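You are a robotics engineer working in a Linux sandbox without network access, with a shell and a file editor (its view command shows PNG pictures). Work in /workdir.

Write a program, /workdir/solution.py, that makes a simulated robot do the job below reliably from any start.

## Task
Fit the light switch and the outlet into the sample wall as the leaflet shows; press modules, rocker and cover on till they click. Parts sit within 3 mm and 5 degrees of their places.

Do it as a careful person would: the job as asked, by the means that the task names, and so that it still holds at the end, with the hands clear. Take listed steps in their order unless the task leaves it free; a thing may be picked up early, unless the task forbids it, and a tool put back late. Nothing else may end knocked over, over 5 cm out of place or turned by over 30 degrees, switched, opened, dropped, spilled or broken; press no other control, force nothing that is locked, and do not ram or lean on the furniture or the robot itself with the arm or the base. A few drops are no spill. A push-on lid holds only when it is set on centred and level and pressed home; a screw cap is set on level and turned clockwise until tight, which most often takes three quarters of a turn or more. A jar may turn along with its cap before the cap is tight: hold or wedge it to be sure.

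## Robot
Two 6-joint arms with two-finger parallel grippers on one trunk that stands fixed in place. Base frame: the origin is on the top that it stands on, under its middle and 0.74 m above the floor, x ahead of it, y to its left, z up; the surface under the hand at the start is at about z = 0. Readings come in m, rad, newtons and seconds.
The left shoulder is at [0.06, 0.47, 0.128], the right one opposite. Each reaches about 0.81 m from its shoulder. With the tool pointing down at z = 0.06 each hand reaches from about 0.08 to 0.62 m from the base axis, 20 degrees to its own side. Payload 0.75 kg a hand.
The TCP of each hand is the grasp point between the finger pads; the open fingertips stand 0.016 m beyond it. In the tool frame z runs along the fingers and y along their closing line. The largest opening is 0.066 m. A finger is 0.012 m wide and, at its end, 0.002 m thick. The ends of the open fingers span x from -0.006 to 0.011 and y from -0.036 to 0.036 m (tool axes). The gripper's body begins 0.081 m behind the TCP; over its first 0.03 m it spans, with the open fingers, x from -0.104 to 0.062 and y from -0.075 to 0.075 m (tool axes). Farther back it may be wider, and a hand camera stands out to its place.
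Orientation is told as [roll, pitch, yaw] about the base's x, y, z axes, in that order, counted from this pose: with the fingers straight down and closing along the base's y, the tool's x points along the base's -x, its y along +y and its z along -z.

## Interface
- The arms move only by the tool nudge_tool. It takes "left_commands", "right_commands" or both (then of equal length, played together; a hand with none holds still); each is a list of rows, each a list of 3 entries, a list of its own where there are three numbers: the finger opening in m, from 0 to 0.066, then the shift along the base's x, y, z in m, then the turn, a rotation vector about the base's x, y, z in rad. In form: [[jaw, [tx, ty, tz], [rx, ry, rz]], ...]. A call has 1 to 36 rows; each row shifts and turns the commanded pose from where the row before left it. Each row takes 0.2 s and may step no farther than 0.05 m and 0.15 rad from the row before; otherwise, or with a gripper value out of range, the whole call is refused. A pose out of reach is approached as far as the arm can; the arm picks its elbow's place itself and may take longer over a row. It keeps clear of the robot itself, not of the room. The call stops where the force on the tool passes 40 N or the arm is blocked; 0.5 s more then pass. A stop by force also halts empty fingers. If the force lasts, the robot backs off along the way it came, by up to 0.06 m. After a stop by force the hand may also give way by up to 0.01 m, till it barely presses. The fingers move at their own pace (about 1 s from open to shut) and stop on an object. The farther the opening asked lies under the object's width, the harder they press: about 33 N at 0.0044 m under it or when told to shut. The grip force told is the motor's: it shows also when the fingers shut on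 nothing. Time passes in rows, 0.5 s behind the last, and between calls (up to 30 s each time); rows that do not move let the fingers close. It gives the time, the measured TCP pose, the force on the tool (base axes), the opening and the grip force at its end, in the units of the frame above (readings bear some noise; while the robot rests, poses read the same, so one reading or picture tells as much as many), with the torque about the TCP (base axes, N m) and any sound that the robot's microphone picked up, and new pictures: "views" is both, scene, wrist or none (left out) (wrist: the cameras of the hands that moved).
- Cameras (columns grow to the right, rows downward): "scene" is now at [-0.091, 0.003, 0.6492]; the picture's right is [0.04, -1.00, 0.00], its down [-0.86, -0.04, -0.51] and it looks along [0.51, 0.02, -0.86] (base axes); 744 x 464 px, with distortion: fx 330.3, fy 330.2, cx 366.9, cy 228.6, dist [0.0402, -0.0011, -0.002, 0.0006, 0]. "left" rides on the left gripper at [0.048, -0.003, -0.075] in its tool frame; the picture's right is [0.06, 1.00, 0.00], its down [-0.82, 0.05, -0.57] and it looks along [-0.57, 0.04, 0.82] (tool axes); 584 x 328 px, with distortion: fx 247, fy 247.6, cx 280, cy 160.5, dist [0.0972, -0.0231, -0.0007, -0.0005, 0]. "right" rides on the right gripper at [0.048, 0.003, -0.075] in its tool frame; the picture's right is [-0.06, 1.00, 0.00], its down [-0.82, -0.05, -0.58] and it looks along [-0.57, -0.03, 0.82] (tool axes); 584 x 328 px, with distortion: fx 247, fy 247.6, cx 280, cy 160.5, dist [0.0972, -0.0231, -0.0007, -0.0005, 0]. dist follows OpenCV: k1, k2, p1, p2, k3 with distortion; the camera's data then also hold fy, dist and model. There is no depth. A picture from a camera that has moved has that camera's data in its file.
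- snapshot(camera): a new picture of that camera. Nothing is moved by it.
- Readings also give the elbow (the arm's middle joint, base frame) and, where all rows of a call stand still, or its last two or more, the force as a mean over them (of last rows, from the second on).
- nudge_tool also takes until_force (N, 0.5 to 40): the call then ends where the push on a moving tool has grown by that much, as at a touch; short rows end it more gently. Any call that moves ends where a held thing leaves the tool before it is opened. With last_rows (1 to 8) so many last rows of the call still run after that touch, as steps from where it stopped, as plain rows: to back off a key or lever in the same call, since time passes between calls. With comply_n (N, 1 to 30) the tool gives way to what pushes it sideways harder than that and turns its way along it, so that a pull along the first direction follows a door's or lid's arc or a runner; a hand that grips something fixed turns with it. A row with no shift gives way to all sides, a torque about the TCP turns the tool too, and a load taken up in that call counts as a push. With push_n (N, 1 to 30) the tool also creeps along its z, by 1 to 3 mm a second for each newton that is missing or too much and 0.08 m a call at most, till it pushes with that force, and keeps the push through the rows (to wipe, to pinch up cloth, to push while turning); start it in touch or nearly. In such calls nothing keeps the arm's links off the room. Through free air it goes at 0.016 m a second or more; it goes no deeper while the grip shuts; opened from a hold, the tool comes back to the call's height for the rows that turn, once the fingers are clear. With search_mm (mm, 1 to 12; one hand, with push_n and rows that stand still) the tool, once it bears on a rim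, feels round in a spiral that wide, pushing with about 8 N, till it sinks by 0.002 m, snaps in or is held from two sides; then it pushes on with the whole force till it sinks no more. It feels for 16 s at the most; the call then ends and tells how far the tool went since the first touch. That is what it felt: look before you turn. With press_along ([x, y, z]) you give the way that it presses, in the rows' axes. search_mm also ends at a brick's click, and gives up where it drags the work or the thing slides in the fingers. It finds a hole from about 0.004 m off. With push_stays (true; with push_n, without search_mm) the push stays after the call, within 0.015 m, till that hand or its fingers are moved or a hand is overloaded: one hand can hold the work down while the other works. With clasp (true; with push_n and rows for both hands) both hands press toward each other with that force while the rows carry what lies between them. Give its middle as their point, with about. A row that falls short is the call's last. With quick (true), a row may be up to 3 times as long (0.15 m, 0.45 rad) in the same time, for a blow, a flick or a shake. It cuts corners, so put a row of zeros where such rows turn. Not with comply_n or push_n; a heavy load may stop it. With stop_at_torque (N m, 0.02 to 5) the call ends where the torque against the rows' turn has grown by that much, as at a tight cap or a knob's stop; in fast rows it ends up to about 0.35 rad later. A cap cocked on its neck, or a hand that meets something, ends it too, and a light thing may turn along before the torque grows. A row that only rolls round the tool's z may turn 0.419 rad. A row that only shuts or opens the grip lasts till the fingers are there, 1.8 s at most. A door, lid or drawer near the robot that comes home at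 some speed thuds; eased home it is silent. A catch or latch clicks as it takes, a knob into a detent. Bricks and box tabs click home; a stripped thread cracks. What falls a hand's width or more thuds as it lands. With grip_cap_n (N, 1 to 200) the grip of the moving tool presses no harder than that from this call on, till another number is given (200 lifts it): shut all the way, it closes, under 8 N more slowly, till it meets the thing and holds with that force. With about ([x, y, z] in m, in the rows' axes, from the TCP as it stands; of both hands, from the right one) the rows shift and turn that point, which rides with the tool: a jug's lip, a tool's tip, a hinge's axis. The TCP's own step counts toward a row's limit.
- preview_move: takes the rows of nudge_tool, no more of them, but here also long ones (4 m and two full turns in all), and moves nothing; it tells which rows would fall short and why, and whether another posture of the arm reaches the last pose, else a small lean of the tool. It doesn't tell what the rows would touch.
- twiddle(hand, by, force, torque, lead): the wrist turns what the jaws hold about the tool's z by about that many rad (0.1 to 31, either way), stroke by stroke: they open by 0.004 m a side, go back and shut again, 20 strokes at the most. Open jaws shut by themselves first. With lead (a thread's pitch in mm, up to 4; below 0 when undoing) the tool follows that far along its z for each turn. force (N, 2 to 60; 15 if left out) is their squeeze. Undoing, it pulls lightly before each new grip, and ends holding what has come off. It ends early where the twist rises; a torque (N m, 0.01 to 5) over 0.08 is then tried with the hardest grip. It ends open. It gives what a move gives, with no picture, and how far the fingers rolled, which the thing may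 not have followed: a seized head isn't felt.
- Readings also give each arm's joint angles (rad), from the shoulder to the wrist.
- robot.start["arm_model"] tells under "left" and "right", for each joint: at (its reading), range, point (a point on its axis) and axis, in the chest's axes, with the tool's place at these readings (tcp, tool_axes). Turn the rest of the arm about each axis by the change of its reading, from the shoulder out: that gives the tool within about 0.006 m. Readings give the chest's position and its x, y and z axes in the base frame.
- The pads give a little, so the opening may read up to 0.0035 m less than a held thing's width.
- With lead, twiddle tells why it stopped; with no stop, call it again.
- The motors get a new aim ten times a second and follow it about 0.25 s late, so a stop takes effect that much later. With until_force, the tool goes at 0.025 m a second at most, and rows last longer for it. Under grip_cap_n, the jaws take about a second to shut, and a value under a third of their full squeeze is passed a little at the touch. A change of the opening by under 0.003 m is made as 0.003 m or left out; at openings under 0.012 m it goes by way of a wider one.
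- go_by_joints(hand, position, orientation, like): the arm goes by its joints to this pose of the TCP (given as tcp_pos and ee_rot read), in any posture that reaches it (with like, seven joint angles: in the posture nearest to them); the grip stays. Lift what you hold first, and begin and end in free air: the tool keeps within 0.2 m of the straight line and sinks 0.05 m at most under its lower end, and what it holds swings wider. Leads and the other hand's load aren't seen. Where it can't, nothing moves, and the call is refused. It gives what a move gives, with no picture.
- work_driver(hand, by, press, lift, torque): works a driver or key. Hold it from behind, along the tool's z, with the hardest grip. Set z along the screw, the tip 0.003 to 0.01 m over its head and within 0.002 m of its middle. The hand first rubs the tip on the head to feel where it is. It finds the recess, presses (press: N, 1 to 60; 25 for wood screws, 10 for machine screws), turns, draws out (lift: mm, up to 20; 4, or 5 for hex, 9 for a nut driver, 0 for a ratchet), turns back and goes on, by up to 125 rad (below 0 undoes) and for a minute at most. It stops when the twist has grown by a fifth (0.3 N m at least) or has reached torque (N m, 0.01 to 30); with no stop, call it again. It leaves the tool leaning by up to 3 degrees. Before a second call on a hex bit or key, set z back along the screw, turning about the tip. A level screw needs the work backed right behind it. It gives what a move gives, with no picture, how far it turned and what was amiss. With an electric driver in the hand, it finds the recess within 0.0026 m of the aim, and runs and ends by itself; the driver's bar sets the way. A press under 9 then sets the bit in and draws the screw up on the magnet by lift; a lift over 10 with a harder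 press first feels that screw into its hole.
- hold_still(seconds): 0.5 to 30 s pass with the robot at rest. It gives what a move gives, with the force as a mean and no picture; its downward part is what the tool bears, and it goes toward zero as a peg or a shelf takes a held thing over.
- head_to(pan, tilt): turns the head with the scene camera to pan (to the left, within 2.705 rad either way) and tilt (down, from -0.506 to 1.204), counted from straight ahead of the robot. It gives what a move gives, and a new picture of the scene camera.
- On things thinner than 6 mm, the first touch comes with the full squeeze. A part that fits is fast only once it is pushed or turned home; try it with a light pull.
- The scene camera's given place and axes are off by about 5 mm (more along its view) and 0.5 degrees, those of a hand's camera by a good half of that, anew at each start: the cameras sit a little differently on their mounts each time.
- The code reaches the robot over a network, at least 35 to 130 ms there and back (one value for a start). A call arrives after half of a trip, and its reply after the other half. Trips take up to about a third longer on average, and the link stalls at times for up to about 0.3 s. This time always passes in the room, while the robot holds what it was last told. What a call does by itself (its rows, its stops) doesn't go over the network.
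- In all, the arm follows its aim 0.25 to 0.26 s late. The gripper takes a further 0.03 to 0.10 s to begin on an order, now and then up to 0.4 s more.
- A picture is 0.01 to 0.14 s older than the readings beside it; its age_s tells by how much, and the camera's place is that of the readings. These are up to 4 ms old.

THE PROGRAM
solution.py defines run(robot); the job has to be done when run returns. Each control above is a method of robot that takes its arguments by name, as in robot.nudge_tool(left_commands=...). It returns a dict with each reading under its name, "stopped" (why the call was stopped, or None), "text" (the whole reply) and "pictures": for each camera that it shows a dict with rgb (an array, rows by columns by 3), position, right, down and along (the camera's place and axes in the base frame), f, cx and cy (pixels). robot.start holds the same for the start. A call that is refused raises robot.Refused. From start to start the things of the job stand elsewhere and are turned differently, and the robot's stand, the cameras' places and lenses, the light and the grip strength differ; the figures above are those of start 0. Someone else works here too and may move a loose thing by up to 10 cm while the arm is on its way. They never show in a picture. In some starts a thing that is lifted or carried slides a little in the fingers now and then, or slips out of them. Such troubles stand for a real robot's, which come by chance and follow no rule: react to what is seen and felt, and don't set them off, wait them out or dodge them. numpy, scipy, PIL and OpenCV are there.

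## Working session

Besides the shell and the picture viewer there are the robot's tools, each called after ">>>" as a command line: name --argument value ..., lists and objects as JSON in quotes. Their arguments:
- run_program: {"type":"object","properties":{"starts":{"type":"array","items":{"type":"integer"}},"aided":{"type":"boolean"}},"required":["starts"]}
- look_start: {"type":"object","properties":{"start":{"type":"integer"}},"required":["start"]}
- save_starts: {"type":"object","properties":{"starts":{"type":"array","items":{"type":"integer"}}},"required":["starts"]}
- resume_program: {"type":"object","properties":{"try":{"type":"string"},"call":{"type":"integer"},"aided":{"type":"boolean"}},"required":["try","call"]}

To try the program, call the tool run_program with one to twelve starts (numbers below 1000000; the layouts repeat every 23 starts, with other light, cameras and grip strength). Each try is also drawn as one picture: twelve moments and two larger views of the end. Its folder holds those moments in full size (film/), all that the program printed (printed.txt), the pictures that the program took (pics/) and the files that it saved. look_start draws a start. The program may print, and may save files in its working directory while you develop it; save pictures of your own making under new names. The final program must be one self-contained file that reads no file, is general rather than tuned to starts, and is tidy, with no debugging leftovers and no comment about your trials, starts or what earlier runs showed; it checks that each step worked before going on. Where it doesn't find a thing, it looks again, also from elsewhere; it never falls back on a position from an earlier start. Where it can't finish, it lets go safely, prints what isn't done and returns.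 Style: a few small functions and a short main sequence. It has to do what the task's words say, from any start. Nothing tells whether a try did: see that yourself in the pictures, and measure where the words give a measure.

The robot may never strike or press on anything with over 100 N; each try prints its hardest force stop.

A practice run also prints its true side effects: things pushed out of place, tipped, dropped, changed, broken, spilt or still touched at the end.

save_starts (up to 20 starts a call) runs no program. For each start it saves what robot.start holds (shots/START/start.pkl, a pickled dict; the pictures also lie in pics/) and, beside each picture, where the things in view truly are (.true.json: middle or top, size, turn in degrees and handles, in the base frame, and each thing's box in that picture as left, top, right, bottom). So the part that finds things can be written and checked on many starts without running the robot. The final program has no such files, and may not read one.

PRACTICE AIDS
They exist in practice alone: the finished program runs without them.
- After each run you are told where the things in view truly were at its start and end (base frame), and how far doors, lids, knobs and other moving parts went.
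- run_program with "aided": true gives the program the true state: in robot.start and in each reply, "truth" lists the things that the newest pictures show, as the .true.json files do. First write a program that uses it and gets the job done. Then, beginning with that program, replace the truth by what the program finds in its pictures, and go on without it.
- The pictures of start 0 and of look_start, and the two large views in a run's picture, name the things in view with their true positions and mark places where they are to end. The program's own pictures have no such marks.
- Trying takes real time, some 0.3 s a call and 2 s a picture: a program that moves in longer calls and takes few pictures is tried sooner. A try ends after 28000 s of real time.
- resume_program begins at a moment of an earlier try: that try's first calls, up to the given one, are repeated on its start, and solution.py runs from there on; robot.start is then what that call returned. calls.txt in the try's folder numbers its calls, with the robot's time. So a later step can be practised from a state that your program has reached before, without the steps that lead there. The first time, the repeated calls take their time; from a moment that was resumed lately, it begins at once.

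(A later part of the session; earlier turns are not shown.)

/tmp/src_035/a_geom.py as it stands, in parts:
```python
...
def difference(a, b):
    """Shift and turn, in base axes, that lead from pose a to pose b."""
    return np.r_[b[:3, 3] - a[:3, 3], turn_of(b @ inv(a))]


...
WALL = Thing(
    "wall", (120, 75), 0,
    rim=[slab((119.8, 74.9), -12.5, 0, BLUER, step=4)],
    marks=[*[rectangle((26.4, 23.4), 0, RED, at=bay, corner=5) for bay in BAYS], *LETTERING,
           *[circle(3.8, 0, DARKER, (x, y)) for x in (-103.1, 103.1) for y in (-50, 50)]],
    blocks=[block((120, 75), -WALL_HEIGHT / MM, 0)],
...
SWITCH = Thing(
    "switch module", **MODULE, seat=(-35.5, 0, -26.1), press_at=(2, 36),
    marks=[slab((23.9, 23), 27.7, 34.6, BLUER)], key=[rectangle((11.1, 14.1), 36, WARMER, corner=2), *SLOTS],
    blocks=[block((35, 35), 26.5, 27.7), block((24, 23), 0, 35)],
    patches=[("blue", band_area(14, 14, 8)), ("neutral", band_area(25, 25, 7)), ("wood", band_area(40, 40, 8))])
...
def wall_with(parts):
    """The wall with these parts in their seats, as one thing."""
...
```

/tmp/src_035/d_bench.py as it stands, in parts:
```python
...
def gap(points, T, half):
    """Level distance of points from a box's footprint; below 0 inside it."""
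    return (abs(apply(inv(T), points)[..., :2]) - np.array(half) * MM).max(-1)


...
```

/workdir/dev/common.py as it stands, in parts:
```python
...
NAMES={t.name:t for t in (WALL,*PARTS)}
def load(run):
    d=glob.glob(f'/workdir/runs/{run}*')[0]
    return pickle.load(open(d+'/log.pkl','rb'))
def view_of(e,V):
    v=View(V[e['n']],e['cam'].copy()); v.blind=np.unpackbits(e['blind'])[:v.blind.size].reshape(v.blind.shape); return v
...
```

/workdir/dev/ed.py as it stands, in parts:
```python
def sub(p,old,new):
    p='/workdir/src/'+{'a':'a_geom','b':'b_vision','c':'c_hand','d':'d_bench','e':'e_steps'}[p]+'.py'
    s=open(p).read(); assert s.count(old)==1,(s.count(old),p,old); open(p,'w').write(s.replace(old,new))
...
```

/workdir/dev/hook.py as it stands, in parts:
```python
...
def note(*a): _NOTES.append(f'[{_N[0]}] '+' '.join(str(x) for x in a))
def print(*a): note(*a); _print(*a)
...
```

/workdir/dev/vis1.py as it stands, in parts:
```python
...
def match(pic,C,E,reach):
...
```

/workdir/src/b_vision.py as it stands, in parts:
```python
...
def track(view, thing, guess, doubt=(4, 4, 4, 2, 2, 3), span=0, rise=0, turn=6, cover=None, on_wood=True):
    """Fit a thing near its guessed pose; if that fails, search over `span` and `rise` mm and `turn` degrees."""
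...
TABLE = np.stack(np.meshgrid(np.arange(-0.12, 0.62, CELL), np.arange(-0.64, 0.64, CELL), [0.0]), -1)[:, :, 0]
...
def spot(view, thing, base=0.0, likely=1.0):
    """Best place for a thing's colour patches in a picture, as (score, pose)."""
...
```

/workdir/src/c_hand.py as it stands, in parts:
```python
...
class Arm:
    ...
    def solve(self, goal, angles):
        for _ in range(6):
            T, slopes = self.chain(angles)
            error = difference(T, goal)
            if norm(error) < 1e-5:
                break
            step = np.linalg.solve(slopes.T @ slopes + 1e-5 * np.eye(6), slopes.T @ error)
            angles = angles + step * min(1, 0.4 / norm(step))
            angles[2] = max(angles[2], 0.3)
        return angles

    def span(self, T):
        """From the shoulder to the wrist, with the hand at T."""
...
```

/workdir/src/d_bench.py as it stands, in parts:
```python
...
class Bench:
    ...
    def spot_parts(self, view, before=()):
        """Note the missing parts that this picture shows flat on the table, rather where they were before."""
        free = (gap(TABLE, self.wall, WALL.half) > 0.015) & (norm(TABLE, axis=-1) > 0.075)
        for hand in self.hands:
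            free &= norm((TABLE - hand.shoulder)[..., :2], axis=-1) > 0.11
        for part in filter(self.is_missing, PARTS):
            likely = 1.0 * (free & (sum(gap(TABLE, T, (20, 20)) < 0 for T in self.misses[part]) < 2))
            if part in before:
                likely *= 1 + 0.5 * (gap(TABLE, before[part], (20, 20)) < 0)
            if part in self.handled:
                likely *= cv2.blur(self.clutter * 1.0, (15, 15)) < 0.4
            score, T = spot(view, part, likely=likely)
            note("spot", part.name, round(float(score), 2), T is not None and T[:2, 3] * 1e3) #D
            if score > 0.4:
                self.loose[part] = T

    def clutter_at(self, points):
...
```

View /workdir/dev/a.png

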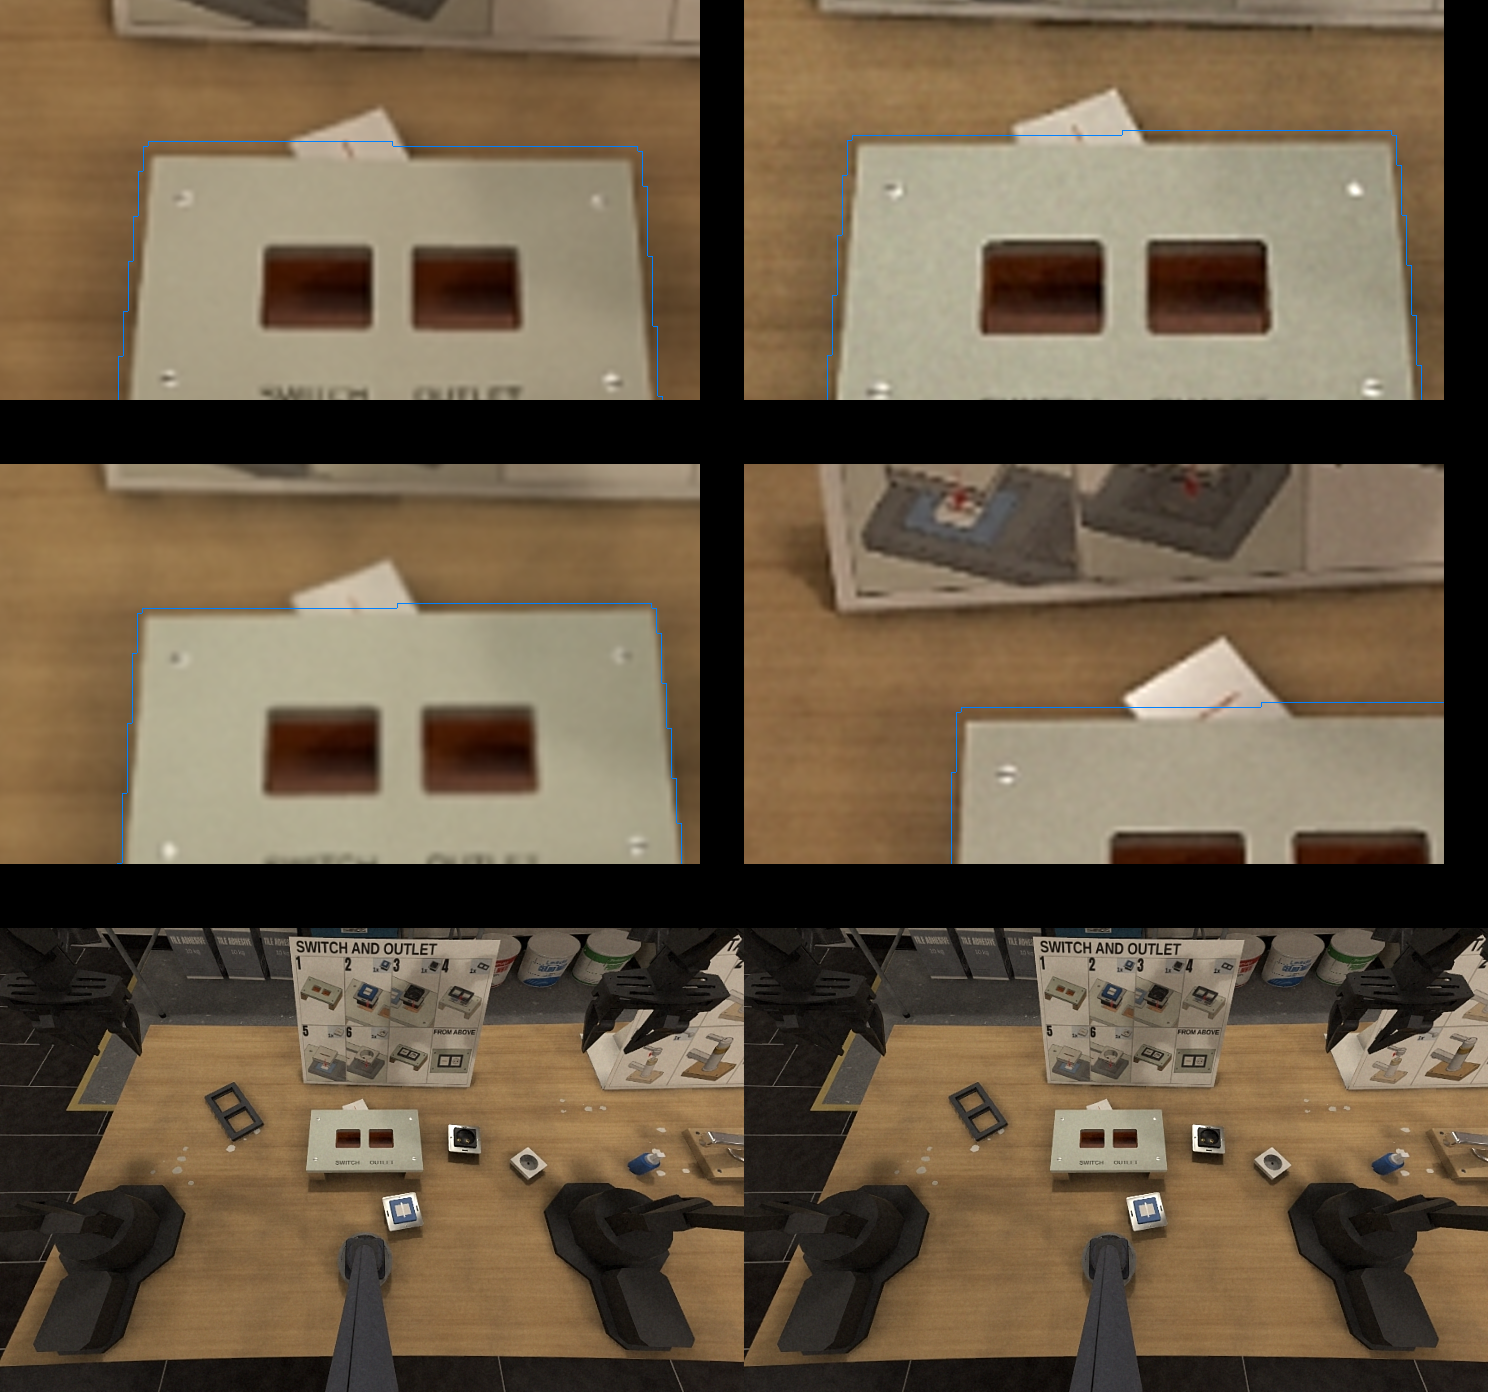

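```bash
cd /workdir && cp /tmp/src_035/b_vision.py src/b_vision.py && cd dev && python3 - <<'E'
from ed import *
sub('d','''            score, T = spot(view, part, likely=likely)
            note("spot", part.name, round(float(score), 2), T is not None and T[:2, 3] * 1e3) #D
            if score > 0.4:
                self.loose[part] = T
''','''            for _ in range(6):
                score, T = spot(view, part, likely=likely)
                if score < 0.4:
                    break
                share = track(view, part, T, (6, 6, 1, 0.5, 0.5, 6), cover=(WALL, self.wall)).share
                note("spot", part.name, round(float(score), 2), round(float(share), 2), T[:2, 3] * 1e3) #D
                if score + share > 1.15:
                    self.loose[part] = T
                    break
                likely *= gap(TABLE, T, (70, 70)) > 0
''')
E
cd ..; grep -n "CAUGHT\|wiggle\|lower\|held\|off \[" runs/035_start37/notes.txt | sed -n '/rocker/,$p' | head -5; awk '/fetch rocker/{p=1} p' runs/035_start37/notes.txt | cut -c1-175 | head -90
```

```text
148:[37] CAUGHT rocker [-0.71 -0.55 -8.18  2.28 -3.16 -0.02]
150:[38]   held 0.89 [-0.21 -0.   -0.05 -0.06  0.63 -0.  ] [ 0.53 -0.06 -2.55]
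152:[38]     off [ 0.03 -0.74 -1.27  0.39 -0.07 -0.19]
154:[38]     lower [  0.03  -0.37 -15.32  -0.01   0.32   0.02] [3.2, 7.6, 1.9] 12
155:[38]     lower [  0.22   0.16 -14.73   0.11   0.32  -0.03] [2.0, 4.2, 0.3] 16
[31] fetch rocker right [0.47 0.54] 232.7
[32]   see rocker [(0.9, 1.0), (0.64, 0.0)] [ 5.72 -0.77  0.37  0.09 -0.67 -3.26]
[33]   see rocker [(1.0, 1.0)] [-0.39 -0.66 -0.24  0.22 -0.22  0.  ]
[33]     settle 2 [-0.11  0.5   1.89 -0.03 -0.31  0.33]
[34]   see rocker [(1.0, 1.0)] [-0.02  0.08 -0.05  0.22  0.03 -0.07]
[34]     settle 6 [ 1.04  0.75  1.93  0.15 -0.15  0.21]
[34]   width 0.0542 0.055 [ 0.93  1.15  1.43  0.15 -0.15  0.09]
[34]   way out [-0. -0. -0.]
[35]   held 0.99 [-0.57 -0.    0.42  0.12 -0.1   0.24] [ 0.73 -0.   -2.64]
[36]   held 0.96 [-0.01 -0.09 -0.08 -0.53  0.59 -0.24] [ 0.72 -0.09 -2.72]
[36]   wall 0.98 142 [ 1.66 -0.04 -0.11 -0.   -0.46 -0.04] [0.07 0.1  0.18 0.15 0.12 0.1 ]
[36]     settle 3 [-0.55  0.63  2.48  0.06 -0.3   0.1 ]
[37]   held 0.97 [ 0.03  0.03  0.21  0.11 -0.45  0.06] [ 0.75 -0.06 -2.51]
[37]   wall 0.94 157 [-0.13 -0.12  0.09  0.19  0.25  0.05] [0.06 0.11 0.14 0.13 0.09 0.1 ]
[37]     off [-0.61  0.41  2.27 -0.2  -0.17  0.12]
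[37]     settle 8 [ 0.5   0.71  1.07 -0.2  -0.51  0.14]
[37]     lower [  0.35  -0.09 -15.1   -0.55  -0.33   0.01] [-1.3, -0.1, 1.4] 14
[37]     lower [  0.03  -0.51 -14.99  -0.61  -0.28   0.01] [0.0, 0.2, 1.6] 17
[37]     lower [ -0.08   0.04 -14.21  -0.43  -0.28   0.01] [-2.9, -3.9, 1.4] 20
[37]     lower [ -0.51  -0.18 -13.6   -0.49  -0.16   0.01] [1.9, 2.4, 2.8] 23
[37]     lower [ -0.11   0.22 -10.73  -0.2   -0.51   0.02] [-1.7, -3.3, 2.3] 21
[37]     lower [-0.01  0.02 -9.93 -0.2  -0.51  0.02] [-0.2, -1.6, 2.2] 23
[37]     lower [ 0.    0.38 -9.05 -0.03 -0.67 -0.37] [-5.2, -10.1, 2.6] 24
[37]     wiggle [-0.14 -0.56  8.41] [ 3.29  2.56 -0.22] [ 0.71 -0.71  0.  ] [-2.7, -4.7, 6.0] 25
[37]     wiggle [ 0.48 -0.71  8.2 ] [3.16 2.51 0.01] [ 0.71 -0.71  0.  ] [-3.5, -6.6, 7.5] 27
[37]     wiggle [ 0.51 -0.81  8.29] [3.16 2.39 0.01] [ 0.71 -0.71  0.  ] [-9.8, -15.5, 7.1] 31
[37]     wiggle [ 0.54 -0.71  8.18] [3.16 2.28 0.02] [ 0.71 -0.71  0.  ] [-3.7, -4.0, 14.3] 35
[37] CAUGHT rocker [-0.71 -0.55 -8.18  2.28 -3.16 -0.02]
[37]     settle 2 [ 0.09 -0.66 -0.61 -0.43 -0.16  0.01]
[38]   held 0.89 [-0.21 -0.   -0.05 -0.06  0.63 -0.  ] [ 0.53 -0.06 -2.55]
[38]   wall 0.95 132 [ 0.03 -0.32 -0.12  0.2   0.03 -0.16] [0.15 0.11 0.14 0.13 0.12 0.11]
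[38]     off [ 0.03 -0.74 -1.27  0.39 -0.07 -0.19]
[38]     settle 8 [ 0.6  -0.24 -1.14  0.11  0.09  0.03]
[38]     lower [  0.03  -0.37 -15.32  -0.01   0.32   0.02] [3.2, 7.6, 1.9] 12
[38]     lower [  0.22   0.16 -14.73   0.11   0.32  -0.03] [2.0, 4.2, 0.3] 16
[38]     lower [  0.36   0.26 -14.64   0.11   0.21  -0.03] [0.6, 2.4, 1.5] 20
[38]     lower [ -0.2   -0.89 -14.62  -0.06   0.44   0.02] [3.0, 5.2, 2.4] 22
[38]     lower [ -0.42  -0.24 -13.93   0.11   0.49   0.02] [1.5, 2.8, 3.1] 26
[38]     lower [ -0.21   0.16 -12.03   0.11   0.44   0.02] [2.4, 2.6, 3.2] 30
[38]     lower [ 0.48  1.09 -9.07  0.51  0.1  -0.08] [-3.6, -5.7, 1.6] 29
[38]     wiggle [-0.69  0.51  8.14] [ 2.57  3.22 -0.21] [ 0.71 -0.71  0.  ] [-2.5, -4.6, 1.1] 28
[38]     wiggle [0.18 0.34 8.12] [ 2.4   2.99 -0.09] [ 0.71 -0.71  0.  ] [-8.0, -11.6, 2.5] 31
[38]     wiggle [ 1.17 -0.48  7.79] [ 2.28  2.71 -0.14] [ 0.71 -0.71  0.  ] [-9.2, -13.5, 4.6] 33
[38]     wiggle [ 1.23 -0.51  7.7 ] [ 2.22  2.82 -0.02] [ 0.71 -0.71  0.  ] [-5.6, -6.3, 7.8] 35
[38]     wiggle [ 1.37 -0.45  7.8 ] [ 2.4   2.71 -0.08] [ 0.71 -0.71  0.  ] [-5.0, -3.0, 11.2] 37
[38] CAUGHT rocker [-0.45 -1.37 -7.8   2.71 -2.39  0.08]
[38]     settle 4 [ 0.23  0.73 -2.22 -0.01  0.32 -0.03]
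[39]   held 0.96 [-0.36  0.02 -0.14  0.39  1.19  0.28] [ 0.17 -0.04 -2.69]
[39]   wall 0.93 149 [ 0.2   0.25 -0.03  0.03 -0.14  0.08] [0.07 0.1  0.13 0.13 0.09 0.09]
[39]     off [ 0.26  1.33 -2.02  1.2  -0.22 -0.29]
[39]     settle 8 [ 1.04  1.56 -0.51 -0.01 -0.33 -0.05]
[39]     lower [ -0.04  -0.49 -16.37  -0.46  -0.05  -0.05] [-0.6, -0.3, -0.7] 10
[39]     lower [ -0.27  -0.82 -16.26  -0.58   0.07  -0.05] [-0.3, -2.1, -0.4] 14
[39]     lower [ -0.37  -0.82 -16.26  -0.58   0.07  -0.05] [1.2, 1.5, 1.7] 18
[39]     lower [ -0.03   0.6  -15.19  -0.18  -0.05   0.06] [-1.5, -3.1, 0.0] 21
[39]     lower [ -0.86  -0.15 -15.08  -0.35   0.06   0.18] [0.8, 1.5, 1.9] 23
[39]     lower [ -0.17   0.44 -12.21  -0.06  -0.23   0.18] [-1.8, -2.9, 1.4] 23
[39]     lower [  0.06   0.7  -10.22   0.11  -0.34   0.18] [-3.0, -3.9, 0.8] 23
[39]     lower [-0.02  0.33 -8.63  0.22 -0.4   0.18] [-3.0, -4.7, 1.8] 23
[39]     wiggle [ 0.65 -0.71  7.75] [3.2  2.31 0.36] [ 0.71 -0.71  0.  ] [-3.5, -5.6, 4.0] 25
[39]     wiggle [ 0.65 -0.77  7.75] [3.32 2.31 0.36] [ 0.71 -0.71  0.  ] [-6.8, -8.4, 3.4] 27
[39]     wiggle [ 0.77 -0.81  7.75] [3.2  2.26 0.36] [ 0.71 -0.71  0.  ] [-2.9, -2.3, 9.4] 31
[39]     wiggle [ 0.7  -0.77  7.84] [3.32 2.14 0.36] [ 0.71 -0.71  0.  ] [-9.2, -11.8, 7.3] 34
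[39]     wiggle [ 0.77 -0.84  7.74] [3.09 2.26 0.36] [ 0.71 -0.71  0.  ] [-6.9, -8.5, 11.3] 37
[39] CAUGHT rocker [-0.84 -0.77 -7.74  2.26 -3.08 -0.36]
[39]     settle 1 [-0.16  0.86 -1.11 -0.   -0.23  0.29]
[40]   held 0.87 [-0.19 -0.    0.18 -0.19  0.35 -0.18] [-0.02 -0.04 -2.51]
[40]   wall 0.95 135 [-0.39 -0.15 -0.12 -0.07 -0.1  -0.01] [0.09 0.11 0.13 0.13 0.1  0.09]
[40]     off [-0.52  0.2  -2.65  0.23 -0.08  0.38]
[40]     settle 8 [-0.69  0.12  0.58 -0.    0.68 -0.08]
[40]     lower [ -0.01   0.86 -15.73   0.11   0.39  -0.14] [2.6, 4.6, 0.4] 11
[40]     lower [ -0.22   0.42 -15.62  -0.     0.45  -0.08] [-0.1, 0.0, 0.0] 15
[40]     lower [ -0.2   -0.66 -15.4   -0.29   0.45   0.1 ] [2.1, 3.3, 1.7] 19
[40]     lower [ -0.43  -0.97 -15.3   -0.29   0.56   0.1 ] [0.2, 0.6, 2.0] 22
[40]     lower [  0.78   0.46 -13.94   0.11   0.16   0.1 ] [-2.9, -5.1, -0.1] 24
[40]     lower [  0.91   0.82 -12.05   0.29   0.04   0.09] [-3.6, -7.0, 0.8] 25
[40]     lower [  0.71   0.42 -10.15   0.29   0.04   0.09] [-4.0, -5.6, 1.2] 25
[40]     lower [ 0.51 -0.08 -8.95  0.29  0.04  0.09] [-3.1, -6.7, 1.6] 26
[40]     wiggle [ 0.73 -0.91  7.81] [2.31 2.83 0.3 ] [ 0.71 -0.71  0.  ] [-0.5, -0.9, 4.7] 26
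[40]     wiggle [ 0.73 -1.01  7.81] [2.31 2.83 0.3 ] [ 0.71 -0.71  0.  ] [-1.2, -1.5, 9.1] 28
[40]     wiggle [ 0.79 -1.11  7.82] [2.31 2.95 0.29] [ 0.71 -0.71  0.  ] [-6.3, -9.3, 8.5] 29
[40]     wiggle [ 0.76 -1.07  7.9 ] [2.42 2.72 0.3 ] [ 0.71 -0.71  0.  ] [-3.6, -2.3, 14.0] 34
[40] CAUGHT rocker [-1.07 -0.76 -7.9   2.72 -2.42 -0.3 ]
[40]     settle 0 [-1.05 -0.57 -0.63 -0.    0.17 -0.3 ]
[41]   held 0.86 [-0.03  0.02 -0.02  0.02 -0.12 -0.06] [-0.04 -0.03 -2.53]
[41]   wall 0.93 129 [ 0.84 -0.01  0.06 -0.09  0.26  0.25] [0.16 0.11 0.18 0.14 0.14 0.12]
[41]     off [-0.38 -0.67 -0.99 -0.33  0.53  0.01]
[41]     settle 8 [-0.77  0.57  2.94  0.42  0.23  0.36]
[41]     lower [-0.02 -0.43 -9.66  0.42 -0.05  0.02] [-2.6, -4.9, -0.2] 4
[41]     lower [ 0.04 -0.22 -8.86  0.42 -0.22  0.02] [-4.4, -7.9, 3.0] 10
```

```bash
cd /workdir && cat > dev/t24.py <<'E'
import glob,re,sys,numpy as np
rows=[]
for f in sorted(sum([glob.glob(f'/workdir/runs/{r}_*/notes.txt') for r in sys.argv[1:]],[])):
    part=None; last=None; held=None; nw=0; wm=None
    def flush(res):
        global last,nw
        if last and part in('rocker','cover'): rows.append((part,res,held,last,nw,wm,f.split('/')[-2]))
        last=None; nw=0
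    for l in open(f):
        m=re.match(r'\[\d+\] fetch (\w+)',l)
        if m: flush('?'); part=m.group(1)
        m=re.match(r'\[\d+\]   width .*?\[(.*?)\]',l)
        if m: wm=float(m.group(1).split()[2])
        m=re.match(r'\[\d+\]   held .*\[(.*?)\]$',l)
        if m: held=float(m.group(1).split()[2]); last=None; nw=0
        m=re.match(r'\[\d+\]     lower \[(.*?)\] \[(.*?)\]',l)
        if m and held is not None: v=np.array(m.group(1).split(),float); last=(-v[2],float(m.group(2).split(',')[2]),np.hypot(*v[3:5]))
        m=re.match(r'\[\d+\]     wiggle \[(.*?)\] \[(.*?)\] \[.*?\] \[(.*?)\]',l)
        if m: v=np.array(m.group(1).split(),float); t=np.array(m.group(2).split(),float); last=(v[2],float(m.group(3).split(',')[2]),np.hypot(*t[:2])); nw+=1
        if 'CAUGHT' in l: flush('CAUGHT')
        if re.match(r'\[\d+\]   wall',l) and last: flush('ok'); held=None
for p in ('rocker','cover'):
    print(p)
    for r in sorted([r for r in rows if r[0]==p],key=lambda r:-r[2]): print('  %-6s held %.1f sank %.1f h %.1f load %.0f tilt %.1f wig %d %s'%(r[1],r[2],r[5],*r[3],r[4],r[6][4:]))
E
python3 dev/t24.py 034 035
```

```text
rocker
  CAUGHT held -1.1 sank 2.2 h 10.6 load 13 tilt 5.4 wig 1 start30
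  CAUGHT held -1.4 sank 3.0 h 7.7 load 12 tilt 3.6 wig 4 start30
  ?      held -1.4 sank 3.0 h 1.4 load 12 tilt 1.1 wig 0 start30
  CAUGHT held -1.4 sank 3.0 h 8.8 load 13 tilt 4.5 wig 4 start30
  CAUGHT held -1.5 sank 3.0 h 7.9 load 11 tilt 4.6 wig 3 start30
  CAUGHT held -1.5 sank 3.0 h 7.8 load 11 tilt 3.3 wig 4 start30
  CAUGHT held -1.5 sank 3.0 h 8.4 load 12 tilt 4.0 wig 3 start30
  CAUGHT held -1.6 sank 2.2 h 9.3 load 10 tilt 4.6 wig 2 start30
  CAUGHT held -1.8 sank 2.2 h 8.1 load 13 tilt 3.8 wig 3 start30
  CAUGHT held -1.9 sank 2.2 h 7.6 load 12 tilt 3.8 wig 5 start30
  CAUGHT held -1.9 sank 2.2 h 8.4 load 12 tilt 3.7 wig 4 start30
  ?      held -1.9 sank 2.2 h 1.9 load 10 tilt 1.0 wig 0 start30
  CAUGHT held -2.5 sank 1.4 h 8.2 load 14 tilt 3.9 wig 4 start37
  CAUGHT held -2.5 sank 1.4 h 7.9 load 14 tilt 3.6 wig 4 start37
  CAUGHT held -2.5 sank 1.4 h 8.1 load 10 tilt 4.2 wig 5 start37
  ?      held -2.5 sank 1.4 h 0.1 load 10 tilt 0.8 wig 0 start37
  CAUGHT held -2.5 sank 1.4 h 7.8 load 11 tilt 3.6 wig 5 start37
  CAUGHT held -2.7 sank 1.4 h 7.7 load 11 tilt 3.8 wig 5 start37
  ok     held -3.0 sank 0.6 h 7.1 load 12 tilt 4.6 wig 4 start28
  ok     held -3.0 sank 1.3 h 7.1 load 15 tilt 5.3 wig 4 start38
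  CAUGHT held -3.1 sank 0.6 h 7.4 load 14 tilt 4.7 wig 4 start28
  ok     held -3.2 sank 1.4 h 6.8 load 12 tilt 5.0 wig 5 start33
  CAUGHT held -3.2 sank 0.8 h 7.3 load 13 tilt 4.1 wig 4 start42
  ?      held -3.2 sank 0.8 h 1.6 load 10 tilt 0.6 wig 0 start42
  ok     held -3.3 sank 0.9 h 6.3 load 12 tilt 5.0 wig 5 start31
  ok     held -3.5 sank 1.0 h 6.5 load 10 tilt 3.7 wig 8 start45
  ok     held -3.6 sank 0.9 h 7.3 load 10 tilt 4.7 wig 3 start25
  ok     held -3.7 sank 0.6 h 5.5 load 13 tilt 3.9 wig 3 start53
  ok     held -3.7 sank 0.6 h 6.2 load 6 tilt 4.8 wig 3 start27
  ok     held -3.8 sank 0.4 h 6.3 load 6 tilt 4.5 wig 2 start30
  ok     held -4.1 sank 0.3 h 5.8 load 4 tilt 4.7 wig 3 start29
  ok     held -4.1 sank 0.3 h 6.2 load 5 tilt 4.7 wig 1 start44
  ok     held -4.1 sank 0.3 h 5.7 load 1 tilt 4.7 wig 2 start35
  ok     held -4.2 sank 0.0 h 6.5 load 11 tilt 4.3 wig 4 start26
  ok     held -4.2 sank -0.5 h -1.7 load 25 tilt 2.4 wig 0 start31
  ok     held -4.3 sank -0.1 h 6.0 load 4 tilt 4.5 wig 1 start24
  ok     held -4.3 sank 0.3 h -4.4 load 25 tilt 0.8 wig 0 start25
  ok     held -4.5 sank -0.2 h 6.2 load 2 tilt 4.6 wig 1 start40
  ok     held -4.9 sank -0.8 h 5.5 load 7 tilt 4.6 wig 1 start39
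  ok     held -5.0 sank -0.8 h 6.2 load 6 tilt 4.9 wig 3 start34
  ok     held -5.1 sank -0.2 h 5.8 load 2 tilt 5.0 wig 2 start32
  ok     held -5.8 sank -2.1 h 5.8 load 3 tilt 5.3 wig 1 start23
  ok     held -6.5 sank 0.6 h 5.0 load 8 tilt 4.5 wig 1 start43
  ok     held -8.1 sank 0.9 h 5.0 load 2 tilt 4.6 wig 1 start37
  ok     held -8.5 sank 0.1 h 4.5 load 1 tilt 4.9 wig 1 start36
cover
  CAUGHT held -11.6 sank 1.3 h 7.0 load 10 tilt 0.6 wig 0 start34
  ?      held -11.6 sank 1.3 h 2.4 load 15 tilt 0.3 wig 0 start34
  CAUGHT held -11.6 sank 1.3 h 7.4 load 14 tilt 2.1 wig 1 start34
  CAUGHT held -11.6 sank 1.3 h 7.6 load 11 tilt 1.8 wig 0 start34
  CAUGHT held -11.7 sank 1.3 h 7.0 load 14 tilt 1.0 wig 0 start34
  CAUGHT held -11.8 sank 1.3 h 7.2 load 11 tilt 1.2 wig 0 start34
  ok     held -11.8 sank 1.6 h 6.3 load 15 tilt 0.4 wig 3 start33
  CAUGHT held -11.9 sank -0.3 h 7.5 load 11 tilt 1.2 wig 0 start23
  CAUGHT held -12.0 sank 0.8 h 7.1 load 11 tilt 1.3 wig 2 start39
  CAUGHT held -12.0 sank 0.8 h 6.8 load 11 tilt 0.5 wig 1 start39
  CAUGHT held -12.0 sank -0.1 h 7.0 load 11 tilt 0.7 wig 1 start38
  CAUGHT held -12.1 sank -0.1 h 6.7 load 10 tilt 1.6 wig 4 start38
  ?      held -12.1 sank -0.1 h 1.2 load 12 tilt 0.8 wig 0 start38
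  CAUGHT held -12.2 sank -0.1 h 6.8 load 8 tilt 1.5 wig 0 start38
  CAUGHT held -12.3 sank -0.1 h 12.8 load 8 tilt 0.6 wig 0 start38
  CAUGHT held -12.3 sank -0.1 h 6.8 load 11 tilt 1.3 wig 1 start38
  ok     held -12.3 sank 0.9 h 6.2 load 11 tilt 1.8 wig 2 start28
  CAUGHT held -12.3 sank 0.5 h 7.7 load 12 tilt 2.0 wig 7 start53
  CAUGHT held -12.3 sank 0.5 h 7.2 load 13 tilt 1.6 wig 0 start53
  ok     held -12.4 sank -0.3 h 5.6 load 8 tilt 2.0 wig 1 start23
  CAUGHT held -12.5 sank 0.9 h 7.3 load 11 tilt 1.6 wig 4 start28
  ok     held -12.6 sank 1.1 h 6.0 load 12 tilt 1.1 wig 1 start40
  CAUGHT held -12.6 sank 1.1 h 6.6 load 16 tilt 1.8 wig 0 start40
  CAUGHT held -12.7 sank 0.5 h 6.8 load 13 tilt 1.3 wig 0 start39
  ok     held -12.7 sank 0.2 h 5.6 load 10 tilt 2.2 wig 0 start42
  ok     held -12.7 sank 0.5 h 5.8 load 12 tilt 1.3 wig 0 start34
  CAUGHT held -12.8 sank 0.5 h 8.9 load 13 tilt 0.2 wig 3 start39
  ok     held -12.8 sank 0.6 h 6.2 load 13 tilt 1.3 wig 0 start30
  CAUGHT held -12.8 sank 0.2 h 8.0 load 11 tilt 1.5 wig 1 start42
  ok     held -12.8 sank 0.3 h 4.4 load 7 tilt 1.5 wig 0 start27
  CAUGHT held -12.9 sank 0.5 h 6.5 load 14 tilt 1.2 wig 2 start39
  ok     held -12.9 sank 0.5 h 5.5 load 2 tilt 1.1 wig 0 start24
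  ok     held -13.2 sank -0.8 h 5.1 load 4 tilt 0.3 wig 0 start26
  CAUGHT held -13.2 sank 0.5 h 7.3 load -2 tilt 0.6 wig 8 start39
  ?      held -13.2 sank 0.5 h 1.4 load 14 tilt 0.8 wig 0 start39
  CAUGHT held -13.4 sank 0.5 h 7.8 load 10 tilt 0.9 wig 3 start39
  ok     held -13.4 sank 0.5 h 5.1 load 8 tilt 0.9 wig 0 start53
  ok     held -13.5 sank 0.8 h 5.6 load 2 tilt 1.6 wig 0 start39
  CAUGHT held -13.6 sank 0.8 h 6.9 load 3 tilt 0.7 wig 8 start39
  ok     held -13.7 sank -0.7 h 5.2 load 0 tilt 1.4 wig 0 start29
  ok     held -13.7 sank -0.5 h 5.7 load 2 tilt 1.9 wig 1 start32
  ok     held -13.7 sank -0.6 h 5.5 load 2 tilt 0.3 wig 0 start44
  ok     held -13.8 sank -0.6 h 5.0 load 10 tilt 1.8 wig 0 start25
  ok     held -14.0 sank -0.8 h 4.2 load 3 tilt 1.3 wig 0 start45
  ok     held -14.4 sank -1.5 h 5.5 load 3 tilt 1.6 wig 2 start37
  ok     held -16.7 sank 0.5 h 5.7 load 5 tilt 1.6 wig 0 start36
  ok     held -17.2 sank 0.1 h 3.7 load 0 tilt 0.9 wig 3 start43
  ok     held -18.2 sank 0.8 h 2.8 load 3 tilt 2.0 wig 0 start35
  CAUGHT held -18.5 sank 0.1 h 9.5 load 15 tilt 1.6 wig 0 start43
  ok     held -18.8 sank 0.8 h 1.1 load 4 tilt 1.7 wig 1 start31
```

```bash
cd /workdir && grep -n -B9 -A8 "CAUGHT rocker" runs/035_start42/notes.txt | cut -c1-200; grep -n "stop" runs/035_start42/calls.txt | cut -c1-250 | head; tail -8 runs/035_start41/notes.txt | cut -c1-220
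```

```text
139-[37]     off [ 0.25  0.07  2.14 -0.39 -0.39 -0.23]
140-[37]     settle 0 [ 0.25  0.07  2.14 -0.39 -0.39 -0.23]
141-[37]     lower [ -0.45  -0.18 -13.15  -0.51  -0.38  -0.12] [-2.1, -3.3, 1.4] 10
142-[37]     lower [ -1.09  -1.37 -12.73  -0.8   -0.27  -0.13] [0.2, 0.8, 2.9] 13
143-[37]     lower [ 0.16  0.92 -9.31  0.11 -0.66  0.04] [-7.3, -10.4, -0.8] 10
144-[37]     wiggle [-0.37 -0.23  7.77] [ 3.66  2.63 -0.28] [ 0.71 -0.71  0.  ] [-7.6, -11.2, -0.3] 7
145-[37]     wiggle [ 0.68 -0.7   7.56] [ 3.49  2.47 -0.15] [ 0.71 -0.71  0.  ] [-3.8, -3.3, 4.7] 8
146-[37]     wiggle [ 0.9  -0.85  7.45] [3.38 2.37 0.03] [ 0.71 -0.71  0.  ] [-3.5, -2.9, 6.9] 12
147-[37]     wiggle [ 0.9  -0.96  7.35] [3.38 2.37 0.15] [ 0.71 -0.71  0.  ] [-4.3, -1.9, 12.6] 14
148:[37] CAUGHT rocker [-0.96 -0.9  -7.35  2.39 -3.36 -0.15]
149-[37]   !! right None stopped in row 3 (right hand): the force on the tool passed its limit at 44 N (the readings are from after the stop); the commanded pose is now the measured one 272.5
150-[37] Trouble: stopped in row 3 (right hand): the force on the tool passed its limit at 44 N (the readings are from after the stop); the commanded pose is now the measured one
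151-[37] DROPPED rocker [305.92  -6.69  67.21]
152-[38]   wall 0.71 656 [ 1.72  3.23 -1.51  0.39  0.66 -0.41] [0.1  0.05 0.12 0.13 0.08 0.05]
153-[38]   hunt [(1.85, 'rocker', array([304.12,  -9.41,  59.37]), 0)]
154-[39]   wall 0.83 440 [-1.94 -2.67  1.07 -0.06 -0.32  0.61] [0.14 0.05 0.13 0.11 0.08 0.05]
155-[39]   check rocker 1.0 [-0.14 -0.05  2.13 -0.23 -0.06  0.28] [0.26 0.07 0.27 0.71 0.76 0.22]
156-[40]   wall 0.93 392 [-0.17  0.03  0.17 -0.11 -0.02 -0.12] [0.14 0.04 0.11 0.1  0.08 0.05]
[85]     lower [  0.32  -0.17 -14.75  -0.4    0.15   0.07] [0.2, -0.3, 2.1] 7
[85]     lower [ 0.41 -0.59 -9.26 -0.69  0.03  0.11] [0.0, 1.4, 0.7] 6
[85]     lower [ 0.41 -0.9  -4.87 -1.1   0.02  0.21] [0.6, 3.2, 1.5] 6
[85]     lower [ 0.52 -0.78 -1.28 -1.32  0.02  0.2 ] [0.2, 1.2, 2.6] 8
[85]     lower [ 0.52 -0.57 -1.18 -1.32  0.03  0.08] [-0.3, 8.3, 9.9] 18
[85]     lower [ 0.31  0.65 -0.77 -1.03  0.03 -0.02] [-0.7, 8.3, 15.3] 28
[85] Not fitted or not clicked home: outlet module, frame, rocker, cover
[85] real 466 cpu 24
```

```bash
cd /workdir && sed -n '248,260p' runs/035_start41/notes.txt | cut -c1-200; tail -22 runs/035_start41/calls.txt | cut -c1-200; grep -n -B12 -A3 "missed the\|CAUGHT outlet" runs/035_start38/notes.txt | cut -c1-170
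```

```text
[83]   held 0.91 [ 2.73 -0.1   0.32 -0.4   0.42  0.01] [  1.48  -0.1  -28.27]
[84]   held 0.87 [-0.1   0.18 -0.08  0.39  0.41  0.02] [  1.37   0.09 -28.35]
[84]   wall 0.73 44 [-0.59 12.51  0.01 -0.09 -0.35 -0.07] [0.31 1.49 0.64 2.17 0.73 0.37]
[84]     settle 8 [ 0.24  1.2  -4.88  0.21  0.16  0.33]
[85]   held 0.83 [-0.09 -0.31 -0.03 -0.64  0.17 -0.01] [  1.29  -0.22 -28.37]
[85]   wall 0.55 89 [-0.23  2.66 -0.51 -0.02 -0.57  0.32] [0.35 0.42 0.27 0.48 0.44 0.31]
[85]     off [ 0.35  3.64 -5.35 -0.02 -0.92  0.56]
[85]   !! left None stopped in row 2 (left hand): the force on the tool passed its limit at 40 N (the readings are from after the stop); the commanded pose is now the measured one 491.5
[85] Trouble: stopped in row 2 (left hand): the force on the tool passed its limit at 40 N (the readings are from after the stop); the commanded pose is now the measured one
[85]     lower [  0.21  -0.83 -18.64  -0.22   0.16  -0.15] [0.2, 0.1, 2.5] 6
[85]     lower [  0.32  -0.17 -14.75  -0.4    0.15   0.07] [0.2, -0.3, 2.1] 7
[85]     lower [ 0.41 -0.59 -9.26 -0.69  0.03  0.11] [0.0, 1.4, 0.7] 6
[85]     lower [ 0.41 -0.9  -4.87 -1.1   0.02  0.21] [0.6, 3.2, 1.5] 6
437 484.9 s nudge_tool
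438 485.7 s nudge_tool
439 486.4 s nudge_tool
440 487.2 s nudge_tool
441 487.9 s nudge_tool
442 488.7 s nudge_tool
443 489.9 s nudge_tool
444 490.6 s nudge_tool
445 491.5 s nudge_tool
446 492.5 s nudge_tool
447 495.2 s nudge_tool
448 496.0 s nudge_tool
449 496.7 s nudge_tool
450 497.5 s nudge_tool
451 498.4 s nudge_tool
452 499.2 s nudge_tool
453 499.9 s nudge_tool
454 500.7 s nudge_tool
455 501.9 s nudge_tool
456 503.0 s nudge_tool
457 504.8 s nudge_tool
458 509.0 s nudge_tool
144-[45]   tour 0 26 0 [0.11 0.11 0.  ]
145-[46]   hunt [(1.96, 'outlet module', array([219.4 ,  15.86,  16.27]), 44)]
146-[46]   grasp cost 9.2
147-[47]   see outlet module [(0.96, 1.0), (0.62, 0.09)] [ 0.01  0.36  0.43  0.18 -0.48 -0.3 ]
148-[47]   grasp cost 9.2
149-[47]   grasp cost 9.2
150-[47]   grasp cost 9.2
151-[48]   see outlet module [(0.92, 1.0)] [ 0.79 -0.81  0.23 -0.12 -0.06 -0.27]
152-[48]     settle 7 [ 0.66  0.19  3.94 -0.38 -0.01 -0.16]
153-[49]   see outlet module [(0.92, 1.0)] [ 0.07 -0.15  0.16  0.38 -0.12 -0.02]
154-[49]     settle 6 [ 0.6   0.4   1.65  0.22 -0.13  0.16]
155-[49]   width 0.0 0.046 [ 0.89  0.5   1.35  0.22 -0.13 -0.07]
156:[49] Trouble: the fingers missed the outlet module
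157-[50]   wall 0.84 636 [0.02 0.67 0.37 0.01 0.1  0.2 ] [0.12 0.06 0.13 0.12 0.07 0.05]
158-[50]   hunt []
159-[51]   wall 0.81 620 [-0.56 -0.68 -0.34 -0.04  0.02 -0.05] [0.21 0.07 0.14 0.12 0.06 0.06]
--
190-[63]   held 0.89 [-0.08 -0.02  0.07 -0.07  0.04 -0.04] [  0.58   0.03 -27.87]
191-[63]   wall 0.5 108 [ 0.05 -0.49  0.27  0.15  0.44  0.07] [0.08 0.53 0.28 0.57 0.5  0.22]
192-[63]     off [ 1.31 -0.6  -1.59  0.56  0.89  0.21]
193-[63]     settle 4 [-0.18  0.55 -1.23 -0.01 -0.03 -0.13]
194-[63]     lower [ -0.39   1.15 -30.73  -0.01  -0.03  -0.02] [-3.6, 3.8, -0.2] 8
195-[63]     lower [ -0.33   0.15 -28.86  -0.41  -0.26   0.1 ] [-3.0, 4.2, 0.3] 8
196-[63]     lower [ -0.71   0.64 -28.75  -0.29  -0.14   0.1 ] [-0.7, 0.6, 1.2] 12
197-[63]     lower [  0.07   0.51 -26.86  -0.46  -0.43   0.39] [-3.2, 2.9, 1.7] 13
198-[63]     lower [ -0.31   1.05 -26.36  -0.41  -0.43   0.16] [-2.7, 2.6, 5.0] 16
199-[63]     lower [ -0.38   0.97 -26.38  -0.64  -0.56  -0.24] [-5.5, 4.9, 5.2] 17
200-[63]     lower [ -0.43   0.93 -26.29  -0.7   -0.5   -0.18] [-5.0, 4.7, 9.4] 21
201-[63]     wiggle [-1.25 -0.59 25.9 ] [ 0.6  -0.8  -0.28] [-0.71 -0.71  0.  ] [-1.4, -0.7, 10.8] 21
202:[63] CAUGHT outlet module [ -0.59   1.25 -25.9   -0.8   -0.6    0.28]
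203-[63]     settle 1 [-0.5   0.66 -0.43 -0.    0.09  0.27]
204-[64]   held 0.89 [-0.69 -0.02  0.04 -0.02  1.28  0.02] [ -0.11   0.02 -27.84]
205-[64]   wall 0.48 90 [ 0.17 -6.11 -0.15 -0.23 -0.05 -0.37] [0.42 0.51 0.2  0.65 0.44 0.31]
```

```bash
cd /workdir/dev && cat > t25.py <<'E'
from common import *
import time
def case(run,n,fitted):
    L,V=load(run); e=next(e for e in L if e['n']==n and e['thing']=='wall'); v=view_of(e,V)
    cover=e['cover'] and (NAMES[e['cover'][0]],e['cover'][1]); w=wall_with(fitted); g=e['guess']
    out=[round(float(e['found'].sum()/e['seen'].sum()),2)]
    for name,gg,span,rise in (('wide',g,e['span']+10,0),('rise',g,e['span']+6,10),('iter',e['pose'],e['span']+6,0),('iter+rise',e['pose'],16,8)):
        t=time.time(); f=track(v,w,gg,(8,8,6,2.5,2.5,4),span,rise,cover=cover); out.append((name,round(float(f.share),2),(difference(g,f.pose)*U).round(1).tolist(),round(time.time()-t,1)))
    print(run,n,*out,sep='\n   ')
case('035_start41',4,[]); case('035_start41',19,[SWITCH]); case('035_start41',31,[SWITCH]); case('035_start38',64,[SWITCH])
E
python3 t25.py; grep -h "wall" ../runs/03[45]_*/notes.txt | awk '$1=="[4]"||$1=="[5]"' | cut -c1-80 | sort -k3 -n | head -8
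```

```text
035_start41
   4
   0.37
   ('wide', 0.37, [-14.1, -11.1, 4.3, 0.9, 4.5, -0.4], 0.3)
   ('rise', 0.85, [-12.0, -11.1, 10.1, -4.4, 2.7, 2.5], 1.7)
   ('iter', 0.85, [-11.9, -11.1, 10.1, -4.4, 2.7, 2.5], 0.3)
   ('iter+rise', 0.85, [-11.9, -11.1, 10.1, -4.4, 2.7, 2.5], 0.4)
035_start41
   19
   0.3
   ('wide', 0.95, [-0.2, -13.5, -0.2, -0.0, -0.5, 0.3], 0.1)
   ('rise', 0.95, [-0.2, -13.5, -0.2, -0.0, -0.5, 0.3], 0.3)
   ('iter', 0.95, [-0.2, -13.5, -0.2, -0.0, -0.5, 0.3], 0.1)
   ('iter+rise', 0.95, [-0.2, -13.5, -0.2, -0.0, -0.5, 0.3], 0.3)
035_start41
   31
   0.34
   ('wide', 0.94, [-0.8, -13.7, 0.2, -0.0, -0.9, 0.5], 0.1)
   ('rise', 0.94, [-0.8, -13.7, 0.2, -0.0, -0.9, 0.5], 0.3)
   ('iter', 0.94, [-0.8, -13.7, 0.2, -0.0, -0.9, 0.5], 0.1)
   ('iter+rise', 0.94, [-0.8, -13.7, 0.2, -0.0, -0.9, 0.5], 0.3)
035_start38
   64
   0.48
   ('wide', 1.0, [-0.7, -12.0, -0.2, -0.4, -1.1, -0.3], 0.1)
   ('rise', 1.0, [-0.7, -12.0, -0.2, -0.4, -1.1, -0.3], 0.3)
   ('iter', 1.0, [-0.7, -12.0, -0.2, -0.4, -1.1, -0.3], 0.1)
   ('iter+rise', 1.0, [-0.7, -12.0, -0.2, -0.4, -1.1, -0.3], 0.3)
[4] Trouble: the wall is not seen from the hand
[4]   wall 0.37 443 [-14.08 -11.11   4.32   0.87   4.51  -0.4 ] [0.21 0.14 0.29 
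[4]   wall 0.83 442 [ 0.76 -6.8  -6.44  2.08 -6.44 -4.1 ] [0.13 0.08 0.14 0.16 0
[4]   wall 0.85 441 [ 3.55 15.02 -0.68  0.72  1.37 -0.46] [0.1  0.07 0.11 0.12 0
[4]   wall 0.86 426 [-13.43  -4.58   2.58  -1.52  -0.62  -2.5 ] [0.13 0.08 0.13 
[4]   wall 0.86 436 [-7.93  3.09  4.34 -1.03  1.64  0.85] [0.11 0.08 0.13 0.15 0
[4]   wall 0.86 443 [-2.57  3.15 -1.15  1.03 -1.07 -1.85] [0.1  0.08 0.12 0.15 0
[5]   wall 0.86 412 [ -0.92 -11.18   1.76   0.73   1.52  -0.18] [0.09 0.07 0.12 
```

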